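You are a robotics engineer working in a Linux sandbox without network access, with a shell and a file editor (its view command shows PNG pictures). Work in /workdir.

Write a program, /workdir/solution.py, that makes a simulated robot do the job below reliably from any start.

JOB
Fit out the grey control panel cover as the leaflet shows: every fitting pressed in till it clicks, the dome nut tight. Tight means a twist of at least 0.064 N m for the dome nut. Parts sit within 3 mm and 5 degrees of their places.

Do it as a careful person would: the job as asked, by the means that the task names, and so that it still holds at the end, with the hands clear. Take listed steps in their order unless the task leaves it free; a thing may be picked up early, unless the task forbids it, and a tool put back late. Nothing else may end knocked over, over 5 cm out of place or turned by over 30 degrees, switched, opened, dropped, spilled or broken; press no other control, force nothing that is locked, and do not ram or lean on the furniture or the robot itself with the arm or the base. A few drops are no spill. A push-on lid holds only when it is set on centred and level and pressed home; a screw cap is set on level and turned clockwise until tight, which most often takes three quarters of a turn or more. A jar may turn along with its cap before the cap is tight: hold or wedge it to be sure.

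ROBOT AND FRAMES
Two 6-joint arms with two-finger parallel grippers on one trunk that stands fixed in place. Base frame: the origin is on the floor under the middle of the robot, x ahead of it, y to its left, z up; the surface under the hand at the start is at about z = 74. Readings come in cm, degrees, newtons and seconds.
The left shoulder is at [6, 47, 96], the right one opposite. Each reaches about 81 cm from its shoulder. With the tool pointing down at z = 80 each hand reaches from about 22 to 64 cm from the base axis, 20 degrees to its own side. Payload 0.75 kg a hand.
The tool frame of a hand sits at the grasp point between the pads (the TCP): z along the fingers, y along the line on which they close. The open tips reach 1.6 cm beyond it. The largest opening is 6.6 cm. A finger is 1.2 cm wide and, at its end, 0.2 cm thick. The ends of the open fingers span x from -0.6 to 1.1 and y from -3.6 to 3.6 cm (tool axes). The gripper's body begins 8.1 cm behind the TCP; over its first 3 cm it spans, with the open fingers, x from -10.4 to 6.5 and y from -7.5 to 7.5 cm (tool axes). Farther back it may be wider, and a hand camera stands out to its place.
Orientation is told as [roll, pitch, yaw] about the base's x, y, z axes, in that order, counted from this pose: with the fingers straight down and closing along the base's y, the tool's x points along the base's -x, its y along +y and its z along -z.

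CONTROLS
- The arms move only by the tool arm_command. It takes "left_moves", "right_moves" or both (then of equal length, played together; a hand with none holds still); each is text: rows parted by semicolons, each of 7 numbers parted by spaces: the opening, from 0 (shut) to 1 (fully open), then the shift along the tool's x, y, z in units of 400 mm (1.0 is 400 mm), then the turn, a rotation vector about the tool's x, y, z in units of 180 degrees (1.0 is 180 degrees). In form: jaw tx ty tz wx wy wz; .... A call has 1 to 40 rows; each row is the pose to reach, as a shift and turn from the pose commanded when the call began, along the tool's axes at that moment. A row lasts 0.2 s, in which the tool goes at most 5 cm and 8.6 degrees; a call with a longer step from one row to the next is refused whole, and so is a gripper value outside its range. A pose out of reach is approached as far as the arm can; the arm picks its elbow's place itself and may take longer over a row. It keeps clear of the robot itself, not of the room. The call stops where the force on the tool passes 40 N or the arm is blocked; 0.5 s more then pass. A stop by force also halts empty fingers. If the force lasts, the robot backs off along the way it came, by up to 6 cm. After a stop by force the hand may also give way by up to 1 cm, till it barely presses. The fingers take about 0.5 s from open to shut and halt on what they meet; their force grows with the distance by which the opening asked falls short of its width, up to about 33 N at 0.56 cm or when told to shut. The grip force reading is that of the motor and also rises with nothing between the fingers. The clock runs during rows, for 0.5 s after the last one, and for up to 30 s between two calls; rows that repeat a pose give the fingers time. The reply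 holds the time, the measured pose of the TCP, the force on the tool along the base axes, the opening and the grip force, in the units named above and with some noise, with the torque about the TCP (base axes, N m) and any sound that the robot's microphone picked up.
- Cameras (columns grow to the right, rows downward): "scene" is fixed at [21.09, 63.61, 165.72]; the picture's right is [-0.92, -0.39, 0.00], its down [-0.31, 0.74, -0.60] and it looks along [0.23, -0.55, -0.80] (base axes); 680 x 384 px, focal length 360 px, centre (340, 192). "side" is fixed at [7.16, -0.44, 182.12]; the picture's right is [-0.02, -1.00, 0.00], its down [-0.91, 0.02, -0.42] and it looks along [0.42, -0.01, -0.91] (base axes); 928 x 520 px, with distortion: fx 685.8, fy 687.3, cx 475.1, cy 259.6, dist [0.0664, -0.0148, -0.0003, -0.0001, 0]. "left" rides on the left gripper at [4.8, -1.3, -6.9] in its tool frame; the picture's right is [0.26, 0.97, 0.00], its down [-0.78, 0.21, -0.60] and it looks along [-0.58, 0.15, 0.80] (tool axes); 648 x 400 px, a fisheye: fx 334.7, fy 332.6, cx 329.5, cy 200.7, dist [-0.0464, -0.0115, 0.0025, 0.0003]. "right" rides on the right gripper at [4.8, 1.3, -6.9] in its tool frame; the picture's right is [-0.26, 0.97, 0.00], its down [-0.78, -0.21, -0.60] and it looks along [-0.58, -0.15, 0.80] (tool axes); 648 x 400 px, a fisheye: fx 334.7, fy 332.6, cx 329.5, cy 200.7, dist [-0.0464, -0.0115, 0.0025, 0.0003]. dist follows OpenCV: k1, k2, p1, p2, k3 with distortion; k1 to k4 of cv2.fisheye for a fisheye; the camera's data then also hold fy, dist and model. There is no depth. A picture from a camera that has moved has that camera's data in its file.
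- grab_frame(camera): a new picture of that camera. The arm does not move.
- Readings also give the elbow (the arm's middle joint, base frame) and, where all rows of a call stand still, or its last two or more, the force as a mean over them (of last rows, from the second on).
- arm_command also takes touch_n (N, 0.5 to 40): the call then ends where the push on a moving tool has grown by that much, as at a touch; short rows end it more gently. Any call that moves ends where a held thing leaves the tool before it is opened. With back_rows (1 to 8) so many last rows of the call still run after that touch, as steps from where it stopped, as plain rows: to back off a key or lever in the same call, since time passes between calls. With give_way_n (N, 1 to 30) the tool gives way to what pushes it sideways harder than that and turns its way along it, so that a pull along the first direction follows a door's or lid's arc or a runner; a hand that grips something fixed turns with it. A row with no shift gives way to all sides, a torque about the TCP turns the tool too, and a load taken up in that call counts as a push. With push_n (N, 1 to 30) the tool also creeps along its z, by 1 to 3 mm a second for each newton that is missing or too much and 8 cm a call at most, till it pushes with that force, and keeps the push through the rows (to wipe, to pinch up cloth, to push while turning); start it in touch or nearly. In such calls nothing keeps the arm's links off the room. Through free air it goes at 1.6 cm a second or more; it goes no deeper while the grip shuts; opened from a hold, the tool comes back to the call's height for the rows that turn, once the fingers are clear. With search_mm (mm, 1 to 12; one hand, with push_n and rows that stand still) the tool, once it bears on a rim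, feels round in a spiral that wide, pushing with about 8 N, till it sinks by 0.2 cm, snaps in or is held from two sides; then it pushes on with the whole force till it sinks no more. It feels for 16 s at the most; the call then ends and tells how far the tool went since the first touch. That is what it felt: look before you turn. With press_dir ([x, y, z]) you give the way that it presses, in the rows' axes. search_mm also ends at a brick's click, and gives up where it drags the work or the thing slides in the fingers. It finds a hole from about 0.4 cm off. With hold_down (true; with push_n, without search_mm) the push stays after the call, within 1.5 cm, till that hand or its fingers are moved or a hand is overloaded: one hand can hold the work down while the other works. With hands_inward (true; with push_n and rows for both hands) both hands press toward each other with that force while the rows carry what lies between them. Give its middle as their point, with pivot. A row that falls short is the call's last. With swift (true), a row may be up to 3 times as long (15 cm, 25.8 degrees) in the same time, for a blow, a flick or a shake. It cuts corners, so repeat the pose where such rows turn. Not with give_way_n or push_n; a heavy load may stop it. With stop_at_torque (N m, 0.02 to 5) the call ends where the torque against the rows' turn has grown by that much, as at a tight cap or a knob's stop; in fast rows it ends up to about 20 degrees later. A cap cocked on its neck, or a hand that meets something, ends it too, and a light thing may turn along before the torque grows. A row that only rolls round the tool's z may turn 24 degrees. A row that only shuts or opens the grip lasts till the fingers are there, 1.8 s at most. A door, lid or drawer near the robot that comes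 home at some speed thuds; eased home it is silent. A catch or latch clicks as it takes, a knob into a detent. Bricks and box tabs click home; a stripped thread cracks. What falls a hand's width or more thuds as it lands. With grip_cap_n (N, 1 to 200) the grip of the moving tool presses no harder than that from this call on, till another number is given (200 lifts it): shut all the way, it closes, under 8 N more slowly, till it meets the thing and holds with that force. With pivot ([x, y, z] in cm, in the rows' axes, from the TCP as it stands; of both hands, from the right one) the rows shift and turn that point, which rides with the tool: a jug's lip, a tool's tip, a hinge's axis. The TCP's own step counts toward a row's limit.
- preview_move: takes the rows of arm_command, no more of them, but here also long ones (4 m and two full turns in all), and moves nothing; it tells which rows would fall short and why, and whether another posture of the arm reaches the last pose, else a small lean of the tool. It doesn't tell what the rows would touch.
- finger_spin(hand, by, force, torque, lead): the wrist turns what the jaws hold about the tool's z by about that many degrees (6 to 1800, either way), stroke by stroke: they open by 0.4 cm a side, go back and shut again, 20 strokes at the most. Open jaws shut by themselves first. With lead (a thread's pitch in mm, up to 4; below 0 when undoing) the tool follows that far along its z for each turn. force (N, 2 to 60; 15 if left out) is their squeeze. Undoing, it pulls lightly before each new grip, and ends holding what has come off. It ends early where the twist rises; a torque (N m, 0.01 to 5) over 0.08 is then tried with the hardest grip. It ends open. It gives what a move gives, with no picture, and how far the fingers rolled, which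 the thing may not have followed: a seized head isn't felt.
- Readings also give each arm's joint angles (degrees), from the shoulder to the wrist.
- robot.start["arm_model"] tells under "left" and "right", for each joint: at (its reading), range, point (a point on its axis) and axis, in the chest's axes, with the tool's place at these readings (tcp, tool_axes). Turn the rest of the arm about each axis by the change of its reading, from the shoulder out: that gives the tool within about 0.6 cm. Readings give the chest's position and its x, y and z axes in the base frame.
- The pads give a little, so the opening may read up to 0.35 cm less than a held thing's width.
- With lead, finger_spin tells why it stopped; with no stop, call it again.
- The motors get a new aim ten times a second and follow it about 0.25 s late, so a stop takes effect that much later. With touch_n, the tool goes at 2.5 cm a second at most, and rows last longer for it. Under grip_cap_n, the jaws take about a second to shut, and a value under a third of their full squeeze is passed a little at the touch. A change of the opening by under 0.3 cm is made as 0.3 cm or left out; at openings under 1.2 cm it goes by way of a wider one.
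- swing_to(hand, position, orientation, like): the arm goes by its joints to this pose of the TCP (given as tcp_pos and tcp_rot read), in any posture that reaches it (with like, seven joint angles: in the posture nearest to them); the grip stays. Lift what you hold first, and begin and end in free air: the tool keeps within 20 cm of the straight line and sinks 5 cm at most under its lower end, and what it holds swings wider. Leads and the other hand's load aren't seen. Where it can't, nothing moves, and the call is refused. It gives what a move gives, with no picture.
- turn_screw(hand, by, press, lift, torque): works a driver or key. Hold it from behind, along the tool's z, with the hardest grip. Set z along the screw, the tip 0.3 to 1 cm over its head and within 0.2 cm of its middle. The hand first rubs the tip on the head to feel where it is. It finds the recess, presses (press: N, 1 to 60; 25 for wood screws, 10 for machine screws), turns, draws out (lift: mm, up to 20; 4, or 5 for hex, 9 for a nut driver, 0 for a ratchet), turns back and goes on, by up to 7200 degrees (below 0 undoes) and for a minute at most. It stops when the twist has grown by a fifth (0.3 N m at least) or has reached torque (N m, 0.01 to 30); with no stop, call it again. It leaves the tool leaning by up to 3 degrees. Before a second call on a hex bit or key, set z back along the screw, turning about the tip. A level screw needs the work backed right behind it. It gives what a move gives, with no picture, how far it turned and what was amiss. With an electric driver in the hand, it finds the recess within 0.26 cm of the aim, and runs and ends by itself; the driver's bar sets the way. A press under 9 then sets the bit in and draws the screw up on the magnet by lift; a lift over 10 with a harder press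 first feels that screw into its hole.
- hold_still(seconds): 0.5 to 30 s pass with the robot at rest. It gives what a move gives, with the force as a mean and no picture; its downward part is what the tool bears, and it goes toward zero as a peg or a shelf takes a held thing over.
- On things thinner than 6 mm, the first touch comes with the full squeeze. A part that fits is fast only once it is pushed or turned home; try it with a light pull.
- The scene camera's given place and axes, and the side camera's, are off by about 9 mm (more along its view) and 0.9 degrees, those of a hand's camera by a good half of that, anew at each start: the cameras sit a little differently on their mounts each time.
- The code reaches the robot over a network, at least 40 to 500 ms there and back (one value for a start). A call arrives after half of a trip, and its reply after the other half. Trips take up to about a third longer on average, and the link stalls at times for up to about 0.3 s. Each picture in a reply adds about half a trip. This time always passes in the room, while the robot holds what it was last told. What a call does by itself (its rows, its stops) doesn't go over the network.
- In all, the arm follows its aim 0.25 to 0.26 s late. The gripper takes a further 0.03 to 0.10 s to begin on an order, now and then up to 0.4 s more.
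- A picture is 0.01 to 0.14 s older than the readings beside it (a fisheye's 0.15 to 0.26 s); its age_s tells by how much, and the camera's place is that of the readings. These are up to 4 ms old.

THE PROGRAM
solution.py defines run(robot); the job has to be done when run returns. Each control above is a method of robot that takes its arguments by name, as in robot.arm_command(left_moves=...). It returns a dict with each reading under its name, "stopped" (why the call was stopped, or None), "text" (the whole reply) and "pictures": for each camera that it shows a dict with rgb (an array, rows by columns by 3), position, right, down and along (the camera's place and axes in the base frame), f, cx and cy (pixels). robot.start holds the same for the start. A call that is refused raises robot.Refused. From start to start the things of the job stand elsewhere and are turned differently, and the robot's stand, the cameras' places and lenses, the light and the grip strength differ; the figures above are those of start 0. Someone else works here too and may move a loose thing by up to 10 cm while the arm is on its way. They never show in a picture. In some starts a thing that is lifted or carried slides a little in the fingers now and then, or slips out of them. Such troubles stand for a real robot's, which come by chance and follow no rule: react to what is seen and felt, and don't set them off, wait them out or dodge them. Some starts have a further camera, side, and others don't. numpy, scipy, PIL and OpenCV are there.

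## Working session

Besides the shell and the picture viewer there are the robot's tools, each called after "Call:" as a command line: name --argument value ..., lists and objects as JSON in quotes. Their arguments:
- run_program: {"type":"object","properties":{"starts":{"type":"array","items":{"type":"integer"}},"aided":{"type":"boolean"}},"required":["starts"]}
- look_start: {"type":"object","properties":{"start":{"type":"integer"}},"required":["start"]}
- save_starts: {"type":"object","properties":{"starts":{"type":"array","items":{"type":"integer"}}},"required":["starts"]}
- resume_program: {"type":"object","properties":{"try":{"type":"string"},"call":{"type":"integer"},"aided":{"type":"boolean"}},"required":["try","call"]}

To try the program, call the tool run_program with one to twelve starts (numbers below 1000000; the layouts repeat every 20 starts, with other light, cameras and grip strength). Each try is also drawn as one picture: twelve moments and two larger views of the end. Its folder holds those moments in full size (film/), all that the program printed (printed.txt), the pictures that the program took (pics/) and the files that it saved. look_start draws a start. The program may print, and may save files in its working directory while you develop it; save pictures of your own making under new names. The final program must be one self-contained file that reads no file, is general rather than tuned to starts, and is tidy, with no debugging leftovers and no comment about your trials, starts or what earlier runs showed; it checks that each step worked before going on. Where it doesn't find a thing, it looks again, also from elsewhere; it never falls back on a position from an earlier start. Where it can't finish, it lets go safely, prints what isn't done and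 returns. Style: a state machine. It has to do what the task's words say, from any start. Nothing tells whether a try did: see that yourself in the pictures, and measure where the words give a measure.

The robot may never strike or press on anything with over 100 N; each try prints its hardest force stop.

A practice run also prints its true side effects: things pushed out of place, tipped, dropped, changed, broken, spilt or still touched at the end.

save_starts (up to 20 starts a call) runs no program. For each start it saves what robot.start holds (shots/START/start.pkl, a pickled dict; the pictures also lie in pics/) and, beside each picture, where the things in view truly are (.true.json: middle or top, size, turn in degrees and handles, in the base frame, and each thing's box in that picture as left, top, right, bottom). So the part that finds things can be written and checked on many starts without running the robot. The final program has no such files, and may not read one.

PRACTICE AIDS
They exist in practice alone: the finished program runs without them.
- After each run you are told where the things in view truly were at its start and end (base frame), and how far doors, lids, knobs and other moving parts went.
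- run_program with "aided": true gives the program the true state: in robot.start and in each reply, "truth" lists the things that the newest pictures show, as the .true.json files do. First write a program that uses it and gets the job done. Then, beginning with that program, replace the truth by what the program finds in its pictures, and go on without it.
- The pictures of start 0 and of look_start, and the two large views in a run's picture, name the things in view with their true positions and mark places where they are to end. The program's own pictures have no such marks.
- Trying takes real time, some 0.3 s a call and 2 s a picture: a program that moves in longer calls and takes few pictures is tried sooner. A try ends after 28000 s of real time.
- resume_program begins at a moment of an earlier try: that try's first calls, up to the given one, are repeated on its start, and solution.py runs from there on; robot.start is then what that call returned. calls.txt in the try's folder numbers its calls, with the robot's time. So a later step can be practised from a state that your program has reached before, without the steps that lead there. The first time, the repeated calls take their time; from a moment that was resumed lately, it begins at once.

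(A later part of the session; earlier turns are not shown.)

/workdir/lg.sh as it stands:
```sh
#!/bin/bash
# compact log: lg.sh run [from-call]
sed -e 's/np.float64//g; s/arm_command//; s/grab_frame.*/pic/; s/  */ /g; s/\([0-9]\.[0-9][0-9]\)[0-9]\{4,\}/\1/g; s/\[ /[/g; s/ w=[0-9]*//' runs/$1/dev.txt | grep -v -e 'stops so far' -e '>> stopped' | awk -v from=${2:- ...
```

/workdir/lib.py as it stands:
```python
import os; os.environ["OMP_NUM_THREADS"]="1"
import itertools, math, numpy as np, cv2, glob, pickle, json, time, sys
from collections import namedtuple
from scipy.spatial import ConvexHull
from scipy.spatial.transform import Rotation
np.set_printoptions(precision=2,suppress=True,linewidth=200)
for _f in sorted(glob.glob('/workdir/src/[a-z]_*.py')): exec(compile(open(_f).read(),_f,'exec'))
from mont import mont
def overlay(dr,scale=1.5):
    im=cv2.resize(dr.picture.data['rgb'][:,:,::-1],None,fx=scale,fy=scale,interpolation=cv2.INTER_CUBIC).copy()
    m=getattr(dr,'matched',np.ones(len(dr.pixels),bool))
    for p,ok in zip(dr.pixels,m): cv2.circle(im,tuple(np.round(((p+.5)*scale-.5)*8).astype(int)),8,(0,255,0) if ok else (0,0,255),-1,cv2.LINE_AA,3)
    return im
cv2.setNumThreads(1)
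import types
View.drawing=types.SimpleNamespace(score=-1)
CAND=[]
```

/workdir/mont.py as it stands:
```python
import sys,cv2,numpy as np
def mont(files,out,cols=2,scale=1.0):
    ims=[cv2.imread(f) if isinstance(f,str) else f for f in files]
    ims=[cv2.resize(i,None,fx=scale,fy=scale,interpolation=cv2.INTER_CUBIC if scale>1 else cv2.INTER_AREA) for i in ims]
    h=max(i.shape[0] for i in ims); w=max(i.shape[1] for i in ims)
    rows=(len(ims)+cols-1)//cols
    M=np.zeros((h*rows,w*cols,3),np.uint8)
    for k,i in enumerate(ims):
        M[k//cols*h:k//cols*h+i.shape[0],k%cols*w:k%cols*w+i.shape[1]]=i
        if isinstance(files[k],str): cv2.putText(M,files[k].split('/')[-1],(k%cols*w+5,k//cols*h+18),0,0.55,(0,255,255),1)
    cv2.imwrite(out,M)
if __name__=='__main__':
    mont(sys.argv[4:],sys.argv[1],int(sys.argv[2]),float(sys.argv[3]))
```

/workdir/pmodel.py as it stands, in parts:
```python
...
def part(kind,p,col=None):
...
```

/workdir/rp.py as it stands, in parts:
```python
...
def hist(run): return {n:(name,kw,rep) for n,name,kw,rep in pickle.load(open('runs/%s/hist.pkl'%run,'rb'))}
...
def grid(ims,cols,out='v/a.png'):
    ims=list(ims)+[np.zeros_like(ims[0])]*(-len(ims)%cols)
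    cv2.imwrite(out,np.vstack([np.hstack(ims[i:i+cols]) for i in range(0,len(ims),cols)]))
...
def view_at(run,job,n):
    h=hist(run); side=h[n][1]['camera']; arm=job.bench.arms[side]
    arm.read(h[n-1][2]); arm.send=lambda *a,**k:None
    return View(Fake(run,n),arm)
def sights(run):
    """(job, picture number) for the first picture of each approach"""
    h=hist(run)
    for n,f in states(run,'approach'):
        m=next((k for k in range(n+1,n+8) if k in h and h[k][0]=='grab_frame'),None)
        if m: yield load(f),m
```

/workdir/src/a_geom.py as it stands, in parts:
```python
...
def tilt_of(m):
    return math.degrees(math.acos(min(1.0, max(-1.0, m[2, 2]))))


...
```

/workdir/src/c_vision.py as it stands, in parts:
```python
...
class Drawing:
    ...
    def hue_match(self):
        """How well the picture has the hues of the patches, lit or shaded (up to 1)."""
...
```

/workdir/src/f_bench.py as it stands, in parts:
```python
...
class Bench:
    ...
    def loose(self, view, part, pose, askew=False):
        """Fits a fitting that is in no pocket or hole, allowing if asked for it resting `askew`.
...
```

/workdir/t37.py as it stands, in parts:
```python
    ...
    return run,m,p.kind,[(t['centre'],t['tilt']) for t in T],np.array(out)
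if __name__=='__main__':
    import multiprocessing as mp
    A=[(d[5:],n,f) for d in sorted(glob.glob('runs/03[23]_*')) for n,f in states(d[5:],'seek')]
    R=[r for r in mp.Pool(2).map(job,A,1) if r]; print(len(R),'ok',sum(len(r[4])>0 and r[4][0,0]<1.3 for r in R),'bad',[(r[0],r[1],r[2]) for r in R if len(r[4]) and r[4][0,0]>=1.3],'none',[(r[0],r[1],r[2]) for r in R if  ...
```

Call:
resume_program --try "053_start277" --call 267 --aided true

```text
start 277: the program ran to its end; ended at 796 s after 92 calls; force stops 0; side effects: none; picture: runs/056_start277/film.png
truly, at the start (base frame, cm): stop collar middle [60.1, -37.4, 76.2], turned -89.0 degrees; display bezel middle [51.9, 45.9, 76.2], turned -103.0 degrees; vent grille middle [49.6, 35.7, 76.2], turned -103.0 degrees; vent grille middle [68.0, -25.1, 76.2], turned -89.0 degrees; lamp lens middle [60.9, -23.7, 76.4], turned -89.0 degrees; lamp lens middle [42.4, 35.7, 76.4], turned -103.0 degrees; lamp lens middle [43.6, 41.1, 76.4], turned -103.0 degrees; push key middle [37.5, 37.9, 76.2], turned -103.0 degrees; push key middle [55.7, -24.8, 76.2], turned -89.0 degrees; rubber grommet middle [45.2, 47.9, 76.2], turned -103.0 degrees; rubber grommet middle [61.0, -29.7, 76.2], turned -89.0 degrees; cable gland middle [38.5, 44.3, 76.5], turned -103.0 degrees; push rivet middle [32.5, 38.5, 76.0], turned -103.0 degrees; push rivet middle [33.4, 43.4, 76.0], turned -103.0 degrees; push rivet middle [50.7, -24.3, 76.0], turned -89.0 degrees; push rivet middle [50.7, -29.3, 76.0], turned -89.0 degrees
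truly, at the end (base frame, cm): stop collar middle [59.9, -37.5, 76.2], turned -89.0 degrees; display bezel middle [51.9, 45.9, 76.2], turned -103.0 degrees; vent grille middle [58.6, 14.6, 79.2], turned -90.0 degrees; vent grille middle [58.6, -4.4, 79.2], turned -90.0 degrees; lamp lens middle [52.6, 9.6, 79.4], turned -32.0 degrees; lamp lens middle [52.6, 5.1, 79.4], turned -124.0 degrees; lamp lens middle [52.6, 0.6, 79.4], turned -160.0 degrees; push key middle [47.0, 7.7, 79.2], turned 90.0 degrees; push key middle [55.4, -24.9, 76.2], turned -89.0 degrees; rubber grommet middle [53.2, 18.6, 79.3], turned -140.0 degrees; rubber grommet middle [53.2, -8.4, 79.3], turned -73.0 degrees; cable gland middle [38.5, 44.3, 76.5], turned -103.0 degrees; push rivet middle [61.0, 19.9, 79.1], turned -69.0 degrees; push rivet middle [45.4, 19.9, 79.1], turned -129.0 degrees; push rivet middle [61.0, -9.7, 79.1], turned -78.0 degrees; push rivet middle [45.4, -9.7, 79.1], turned -70.0 degrees
The key isn't where it was; looking for it.
The key isn't where it was; looking for it.
```

Call:
resume_program --try "053_start281" --call 335 --aided true

```text
start 281: the program ran to its end; ended at 1134 s after 127 calls; force stops 0; side effects: none; picture: runs/057_start281/film.png
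truly, at the start (base frame, cm): stop collar middle [47.5, -37.1, 76.2], turned -98.0 degrees; display bezel middle [50.0, 46.8, 76.2], turned -79.0 degrees; vent grille middle [52.0, 36.5, 76.2], turned -79.0 degrees; vent grille middle [57.2, -26.2, 76.2], turned -98.0 degrees; lamp lens middle [50.5, -23.7, 76.4], turned -98.0 degrees; lamp lens middle [45.5, 33.6, 76.4], turned -79.0 degrees; lamp lens middle [44.4, 39.0, 76.4], turned -79.0 degrees; push key middle [40.1, 33.6, 76.2], turned -79.0 degrees; push key middle [45.1, -24.0, 76.2], turned -98.0 degrees; rubber grommet middle [43.0, 45.9, 76.2], turned -79.0 degrees; rubber grommet middle [49.6, -29.7, 76.2], turned -98.0 degrees; cable gland middle [38.4, 39.9, 76.5], turned -79.0 degrees; push rivet middle [35.3, 32.1, 76.0], turned -79.0 degrees; push rivet middle [34.1, 37.0, 76.0], turned -79.0 degrees; push rivet middle [40.2, -22.7, 76.0], turned -98.0 degrees; push rivet middle [39.5, -27.7, 76.0], turned -98.0 degrees
truly, at the end (base frame, cm): stop collar middle [48.2, -4.0, 79.2], turned -87.0 degrees; display bezel middle [58.8, 5.0, 79.2], turned 90.0 degrees; vent grille middle [58.8, 14.5, 79.2], turned -90.0 degrees; vent grille middle [58.8, -4.5, 79.2], turned -91.0 degrees; lamp lens middle [52.8, 9.5, 79.4], turned -50.0 degrees; lamp lens middle [52.8, 5.0, 79.4], turned -100.0 degrees; lamp lens middle [52.8, 0.5, 79.4], turned -90.0 degrees; push key middle [47.2, 7.6, 79.2], turned -90.0 degrees; push key middle [47.2, 2.3, 79.2], turned -90.0 degrees; rubber grommet middle [53.4, 18.5, 79.3], turned -108.0 degrees; rubber grommet middle [53.4, -8.5, 79.3], turned -72.0 degrees; cable gland middle [48.2, 14.0, 79.6], turned -90.0 degrees; push rivet middle [61.2, 19.8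, 79.1], turned -79.0 degrees; push rivet middle [45.6, 19.8, 79.1], turned -91.0 degrees; push rivet middle [61.2, -9.8, 79.1], turned -78.0 degrees; push rivet middle [45.6, -9.8, 79.1], turned -90.0 degrees
The bezel isn't where it was; looking for it.
The bezel isn't where it was; looking for it.
The bezel isn't where it was; looking for it.
The bezel isn't where it was; looking for it.
The bezel isn't where it was; looking for it.
```

```bash
cd /workdir; for r in 056_start277 057_start281; do W=150 ./lg.sh $r | grep -v '^#' | grep "RESULT\|PLAN\|attit\|part \|opening\|stood\|Trace\|Error" | head -50; echo ------; done
```

```text
 RESULT seek key table [50. 9. 84.]
 attitudes 179:1.17(0.0) 178:1.16(0.0) 175:0.97(-0.3) 175:0.92(-0.3)
 RESULT stray [50.67 6.99 80.67] tilt 179 score 1.11 moved [-0.05 0.07 0.05]
 PLAN key right 23.4 Grasp(heading=180, lean=236, tip=array([0.21, -0. , 0.69]), width=3.2, cost=0.0) relay 1.4
 part 1.13 off [-0.27 -0.17 0. 0. -0. 0.57]
 opening 3.08 for 3.2
 stood [0.18 0.31 0.18 1.06 0.07 -0.14]
 PLAN key left 11.1 Grasp(heading=180, lean=312, tip=array([0.19, -0. , 0.38]), width=3.2, cost=0.0) relay 1.4
 part -0.22 off [0.26 -0.22 0.9 1.02 -0. -0.29]
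 RESULT seek key table [31.18 3.31 75.13]
 attitudes 92:0.91(0.0) 92:0.91(0.1) 93:0.71(-0.1) 93:0.66(-0.1)
 RESULT stray [31.43 4.4 75.25] tilt 92 score 0.88 moved [-0.04 0.07 0.12]
 PLAN key left 13.2 Grasp(heading=180, lean=312, tip=array([0.19, -0. , 0.38]), width=3.2, cost=0.0) relay 1.4
 part 0.51 off [-0. -0.11 0.05 0.68 -0. 0.02]
 opening 3.08 for 3.2
 stood [0.08 -0.16 0.08 -0.33 -0.19 0.01]
 PLAN key left 1.9 Grasp(heading=180, lean=-10, tip=(0, 0, 0.28), width=3.2, cost=0.48) 1.4
 part 1.13 off [-0.07 -0.08 -0. -0. 0.01 -0.48]
 opening 3.08 for 3.2
 RESULT key True 4 ['snap']
------
 RESULT seek bezel table [59. 24. 85.]
 attitudes 41:0.78(-0.2) 41:0.78(-0.2) 41:0.77(-0.2) 41:0.77(-0.2)
 RESULT stray [59.36 26.05 77.23] tilt 41 score 0.77 moved [0.02 -0.03 0.03]
 PLAN bezel left 16.3 Grasp(heading=270, lean=20, tip=(0, 0, 0.37), width=5.6, cost=4.0) relay 1.4
 part 0.69 off [0.12 0.07 -0.01 0.02 -0.06 -0.07]
 opening 5.48 for 5.6
 stood [0.28 -0.16 0.02 -0.54 -0.47 -0.05]
 PLAN bezel left 7.7 Grasp(heading=0, lean=20, tip=(0.26, 3.835, 0.37), width=1.29, cost=0.0) 1.4
 part 0.19 off [-0.16 -0. -0.01 0.01 0. 0.23]
 RESULT seek bezel table [34.78 1.84 75. ]
 attitudes 2:0.65(-0.1) 2:0.64(-0.1) 2:0.63(-0.1) 1:0.63(-0.1)
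 RESULT stray [34.7 1.79 75.1 ] tilt 2 score 0.65 moved [-0.02 0.03 0.1 ]
 PLAN bezel left 7.4 Grasp(heading=0, lean=20, tip=(0.26, 3.835, 0.37), width=1.29, cost=0.0) 1.4
 part -0.43 off [0.84 0.78 0.01 0.02 -0.01 -0.73]
 RESULT seek bezel table [34.7 1.79 75.1 ]
 attitudes 2:0.64(-0.1) 2:0.64(-0.1) 2:0.64(-0.2) 2:0.64(-0.1)
 RESULT stray [34.37 11.15 75.12] tilt 2 score 0.64 moved [-0.02 0.03 0.13]
 PLAN bezel left 7.7 Grasp(heading=0, lean=20, tip=(0.26, 3.835, 0.37), width=1.29, cost=0.0) 1.4
 part 0.27 off [-0.13 0.13 -0.01 -0.01 0.03 1.15]
 RESULT seek bezel table [34.37 11.15 75.12]
 attitudes 3:0.63(-0.1) 3:0.62(-0.1) 3:0.62(-0.1) 2:0.62(-0.1)
 RESULT stray [34.35 11.13 75.19] tilt 3 score 0.63 moved [-0.03 0.05 0.19]
 PLAN bezel left 7.6 Grasp(heading=0, lean=20, tip=(0.26, 3.835, 0.37), width=1.29, cost=0.0) 1.4
 part 0.28 off [-0.12 0.14 -0.02 -0.02 0.05 1.17]
 RESULT seek bezel table [34.35 11.13 75.19]
 attitudes 2:0.65(-0.2) 1:0.65(-0.2) 1:0.64(-0.2) 2:0.64(-0.2)
 RESULT stray [34.4 11.1 75.1] tilt 2 score 0.65 moved [-0.01 0.02 0.11]
 PLAN bezel left 8.0 Grasp(heading=0, lean=20, tip=(0.26, 3.835, 0.37), width=1.29, cost=0.0) 1.4
 part 0.30 off [-0.14 0.15 -0.01 0.01 0.05 1.55]
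 opening 1.05 for 1.29
 RESULT bezel False 1 []
 RESULT pushed bezel True
------
```

```bash
cd /workdir && cat > t43.py <<'E'
from rp import *
import lib
run='057_start281'; ims=[]
for job,m in list(sights(run))[:4]:
    v=view_at(run,job,m); part=job.part
    pose,s=job.bench.loose(v,part,part.pose); d=v.drawing
    print(m,'%.2f'%s,'edges %.2f hue %.2f shade %.2f'%(d.score,d.hue_match(),v.shade))
    o=overlay(d,1); ims.append((255*(o/255.)**0.6).astype(np.uint8))
grid(ims,2)
E
python3 t43.py
```

```text
32 0.69 edges 0.85 hue 0.70 shade 0.39
47 0.19 edges 0.54 hue 0.56 shade 0.21
62 -0.43 edges 0.05 hue 0.31 shade 0.28
77 0.27 edges 0.61 hue 0.56 shade 0.20
```

View /workdir/v/a.png

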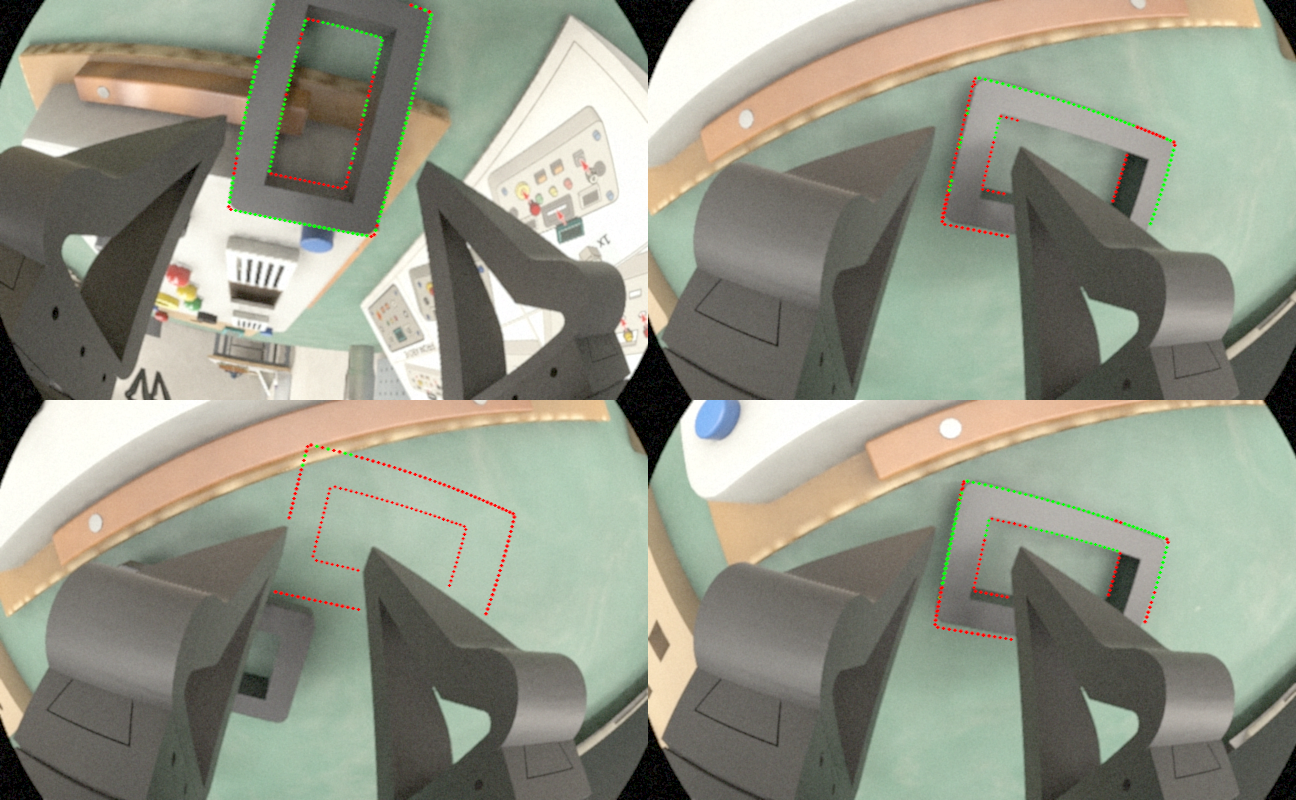

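```bash
cd /workdir && cat > t44.py <<'E'
from rp import *
def job(run):
    out=[]
    try:
      for j,m in sights(run):
        part=j.part
        if part.carrier!='table': continue
        v=view_at(run,j,m); pose,s=j.bench.loose(v,part,part.pose)
        out.append((part.kind,round(tilt_of(part.pose)),s,s-0.5*(v.shade-0.7),run,m))
    except Exception as e: print(run,repr(e))
    hist.cache_clear(); return out
if __name__=='__main__':
    import multiprocessing as mp
    R=sum(mp.Pool(2).map(job,[d[5:] for d in sorted(glob.glob('runs/03[23]_*')+glob.glob('runs/044_*')+glob.glob('runs/05[267]_*'))],1),[])
    print(len(R)); print('; '.join('%s T%d %.2f(%.2f)'%r[:4] for r in sorted(R,key=lambda r:r[2]) if min(r[2],r[3])<0.45))
E
time python3 t44.py; time python3 t37.py
```

```text
044_start220 FileNotFoundError(2, 'No such file or directory')
044_start221 FileNotFoundError(2, 'No such file or directory')
044_start222 FileNotFoundError(2, 'No such file or directory')
044_start223 FileNotFoundError(2, 'No such file or directory')
044_start232 FileNotFoundError(2, 'No such file or directory')
044_start233 FileNotFoundError(2, 'No such file or directory')
044_start234 FileNotFoundError(2, 'No such file or directory')
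044_start235 FileNotFoundError(2, 'No such file or directory')
044_start236 FileNotFoundError(2, 'No such file or directory')
044_start237 FileNotFoundError(2, 'No such file or directory')
044_start238 FileNotFoundError(2, 'No such file or directory')
044_start239 FileNotFoundError(2, 'No such file or directory')
270
stop button T0 -0.76(-0.44); key T0 -0.58(-0.30); bezel T2 -0.43(-0.22); stop button T180 -0.29(0.06); stop button T1 -0.27(-0.03); key T0 -0.25(0.15); key T74 -0.22(0.16); window T0 -0.18(0.15); gland T92 -0.16(0.06); key T0 -0.10(0.05); window T0 -0.08(0.05); green lamp T0 -0.07(0.12); green lamp T2 -0.07(0.15); key T0 -0.06(0.08); gland T92 -0.03(0.23); key T74 -0.01(0.35); green lamp T0 0.08(0.24); key T0 0.08(0.21); window T0 0.16(0.49); bezel T0 0.19(0.44); window T0 0.20(0.51); gland T0 0.22(0.55); grille T13 0.22(0.24); key T74 0.23(0.52); red lamp T89 0.23(0.35); gland T0 0.24(0.55); window T3 0.25(0.24); bezel T2 0.27(0.52); key T74 0.28(0.50); bezel T3 0.28(0.53); window T0 0.30(0.65); bezel T2 0.30(0.55); window T0 0.31(0.66); stop button T92 0.31(0.35); gland T180 0.32(0.55); grommet T4 0.32(0.44); grille T0 0.32(0.27); rivet T153 0.33(0.40); window T0 0.34(0.68); window T0 0.35(0.66); key T0 0.36(0.50); bezel T0 0.36(0.62); bezel T0 0.37(0.59); window T0 0.37(0.61); red lamp T151 0.38(0.45); window T0 0.38(0.70); nut T0 0.38(0.44); grille T0 0.38(0.38); green lamp T83 0.39(0.64); window T0 0.39(0.74); window T0 0.40(0.76); gland T92 0.40(0.51); nut T0 0.41(0.49); window T0 0.41(0.77); rivet T0 0.41(0.59); yellow lamp T0 0.42(0.55); window T0 0.43(0.72); nut T0 0.44(0.49); nut T1 0.45(0.60); grille T2 0.51(0.41)
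133 ok 123 bad [('032_start104', 195, 'grille'), ('032_start104', 473, 'grommet'), ('032_start126', 897, 'bezel'), ('032_start132', 361, 'green lamp'), ('032_start132', 518, 'key')] none [('032_start121', 324, 'green lamp'), ('032_start132', 471, 'key'), ('033_start131', 144, 'rivet'), ('033_start131', 778, 'gland'), ('033_start136', 432, 'green lamp')]
real	0m11.767s
user	0m21.355s
sys	0m0.803s

real	5m9.745s
user	10m0.317s
sys	0m11.694s
```

```bash
cd /workdir && ls && wc -l src/*.py && cat build.py && cat t44.py
```

```text
F.json
P.json
P2.json
__pycache__
att.pkl
att_old.pkl
ba.py
bak
bias.py
build.py
cal.py
cam.py
cmp.py
collect.py
dev.py
dr.py
dropx.py
drv.py
e1.py
ed.py
ends.py
exp.py
far.pkl
final.py
fing.py
fit0.py
hands.pkl
kd.py
kin.py
layouts.pkl
lb.sh
lg.sh
lib.py
mont.py
near_032.pkl
new.pkl
nutx.py
nuty.py
o1.txt
o2.txt
old.pkl
pics
plt.py
pmodel.py
probe.py
rec.py
res.sh
rp.py
runs
runs.txt
sc.py
sh2.py
shots
sol_dev.py
sol_res.py
solution.py
src
src_v1
start0
t1.py
t10.py
t11.py
t12.py
t13.py
t14.py
t15.py
t16.py
t17.py
t18.py
t19.py
t2.py
t20.py
t21.py
t22.py
t23.py
t24.py
t25.py
t26.py
t27.py
t28.py
t29.py
t3.py
t30.py
t31.py
t32.py
t33.py
t34.py
t35.py
t36.py
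t37.py
t38.py
t39.py
t4.py
t40.py
t41.py
t42.py
t43.py
t44.py
t5.py
t6.py
t7.py
t8.py
t9.py
tr.py
upg.py
v
va.pkl
vb.pkl
vc.pkl
views0.pkl
views1.pkl
   114 src/a_geom.py
   156 src/b_model.py
   390 src/c_vision.py
   222 src/d_arms.py
   206 src/e_kit.py
   294 src/f_bench.py
   662 src/g_job.py
  2044 total
# joins src/ into one file without the development lines
import glob,re,sys,ast
head='''"""Fits out the control panel cover as its leaflet shows.

The hand cameras find the two parts boards, the cover and each fitting by laying
drawn outlines on their pictures. A state machine (Job) then takes the fittings in
the leaflet's order, feels each into its hole, presses it in until it clicks, and
screws the dome nut tight.
"""

import itertools
import math
from collections import namedtuple

import cv2
import numpy as np
from scipy.spatial import ConvexHull
from scipy.spatial.transform import Rotation
'''
tail='''def run(robot):
    state = Job(robot).survey
    while state is not None:
        state = state()
'''
parts=[head]
for f in sorted(glob.glob('/workdir/src/[a-z]_*.py')):
    parts.append(''.join(l for l in open(f) if not l.rstrip().endswith('# dev')).strip('\n')+'\n')
parts.append(tail)
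text='\n\n'.join(parts)
ast.parse(text)
assert 'note(' not in text and 'sketch(' not in text and '# dev' not in text
open(sys.argv[1] if len(sys.argv)>1 else '/workdir/final.py','w').write(text)
print(len(text.splitlines()),'lines')
from rp import *
def job(run):
    out=[]
    try:
      for j,m in sights(run):
        part=j.part
        if part.carrier!='table': continue
        v=view_at(run,j,m); pose,s=j.bench.loose(v,part,part.pose)
        out.append((part.kind,round(tilt_of(part.pose)),s,s-0.5*(v.shade-0.7),run,m))
    except Exception as e: print(run,repr(e))
    hist.cache_clear(); return out
if __name__=='__main__':
    import multiprocessing as mp
    R=sum(mp.Pool(2).map(job,[d[5:] for d in sorted(glob.glob('runs/03[23]_*')+glob.glob('runs/044_*')+glob.glob('runs/05[267]_*'))],1),[])
    print(len(R)); print('; '.join('%s T%d %.2f(%.2f)'%r[:4] for r in sorted(R,key=lambda r:r[2]) if min(r[2],r[3])<0.45))
```

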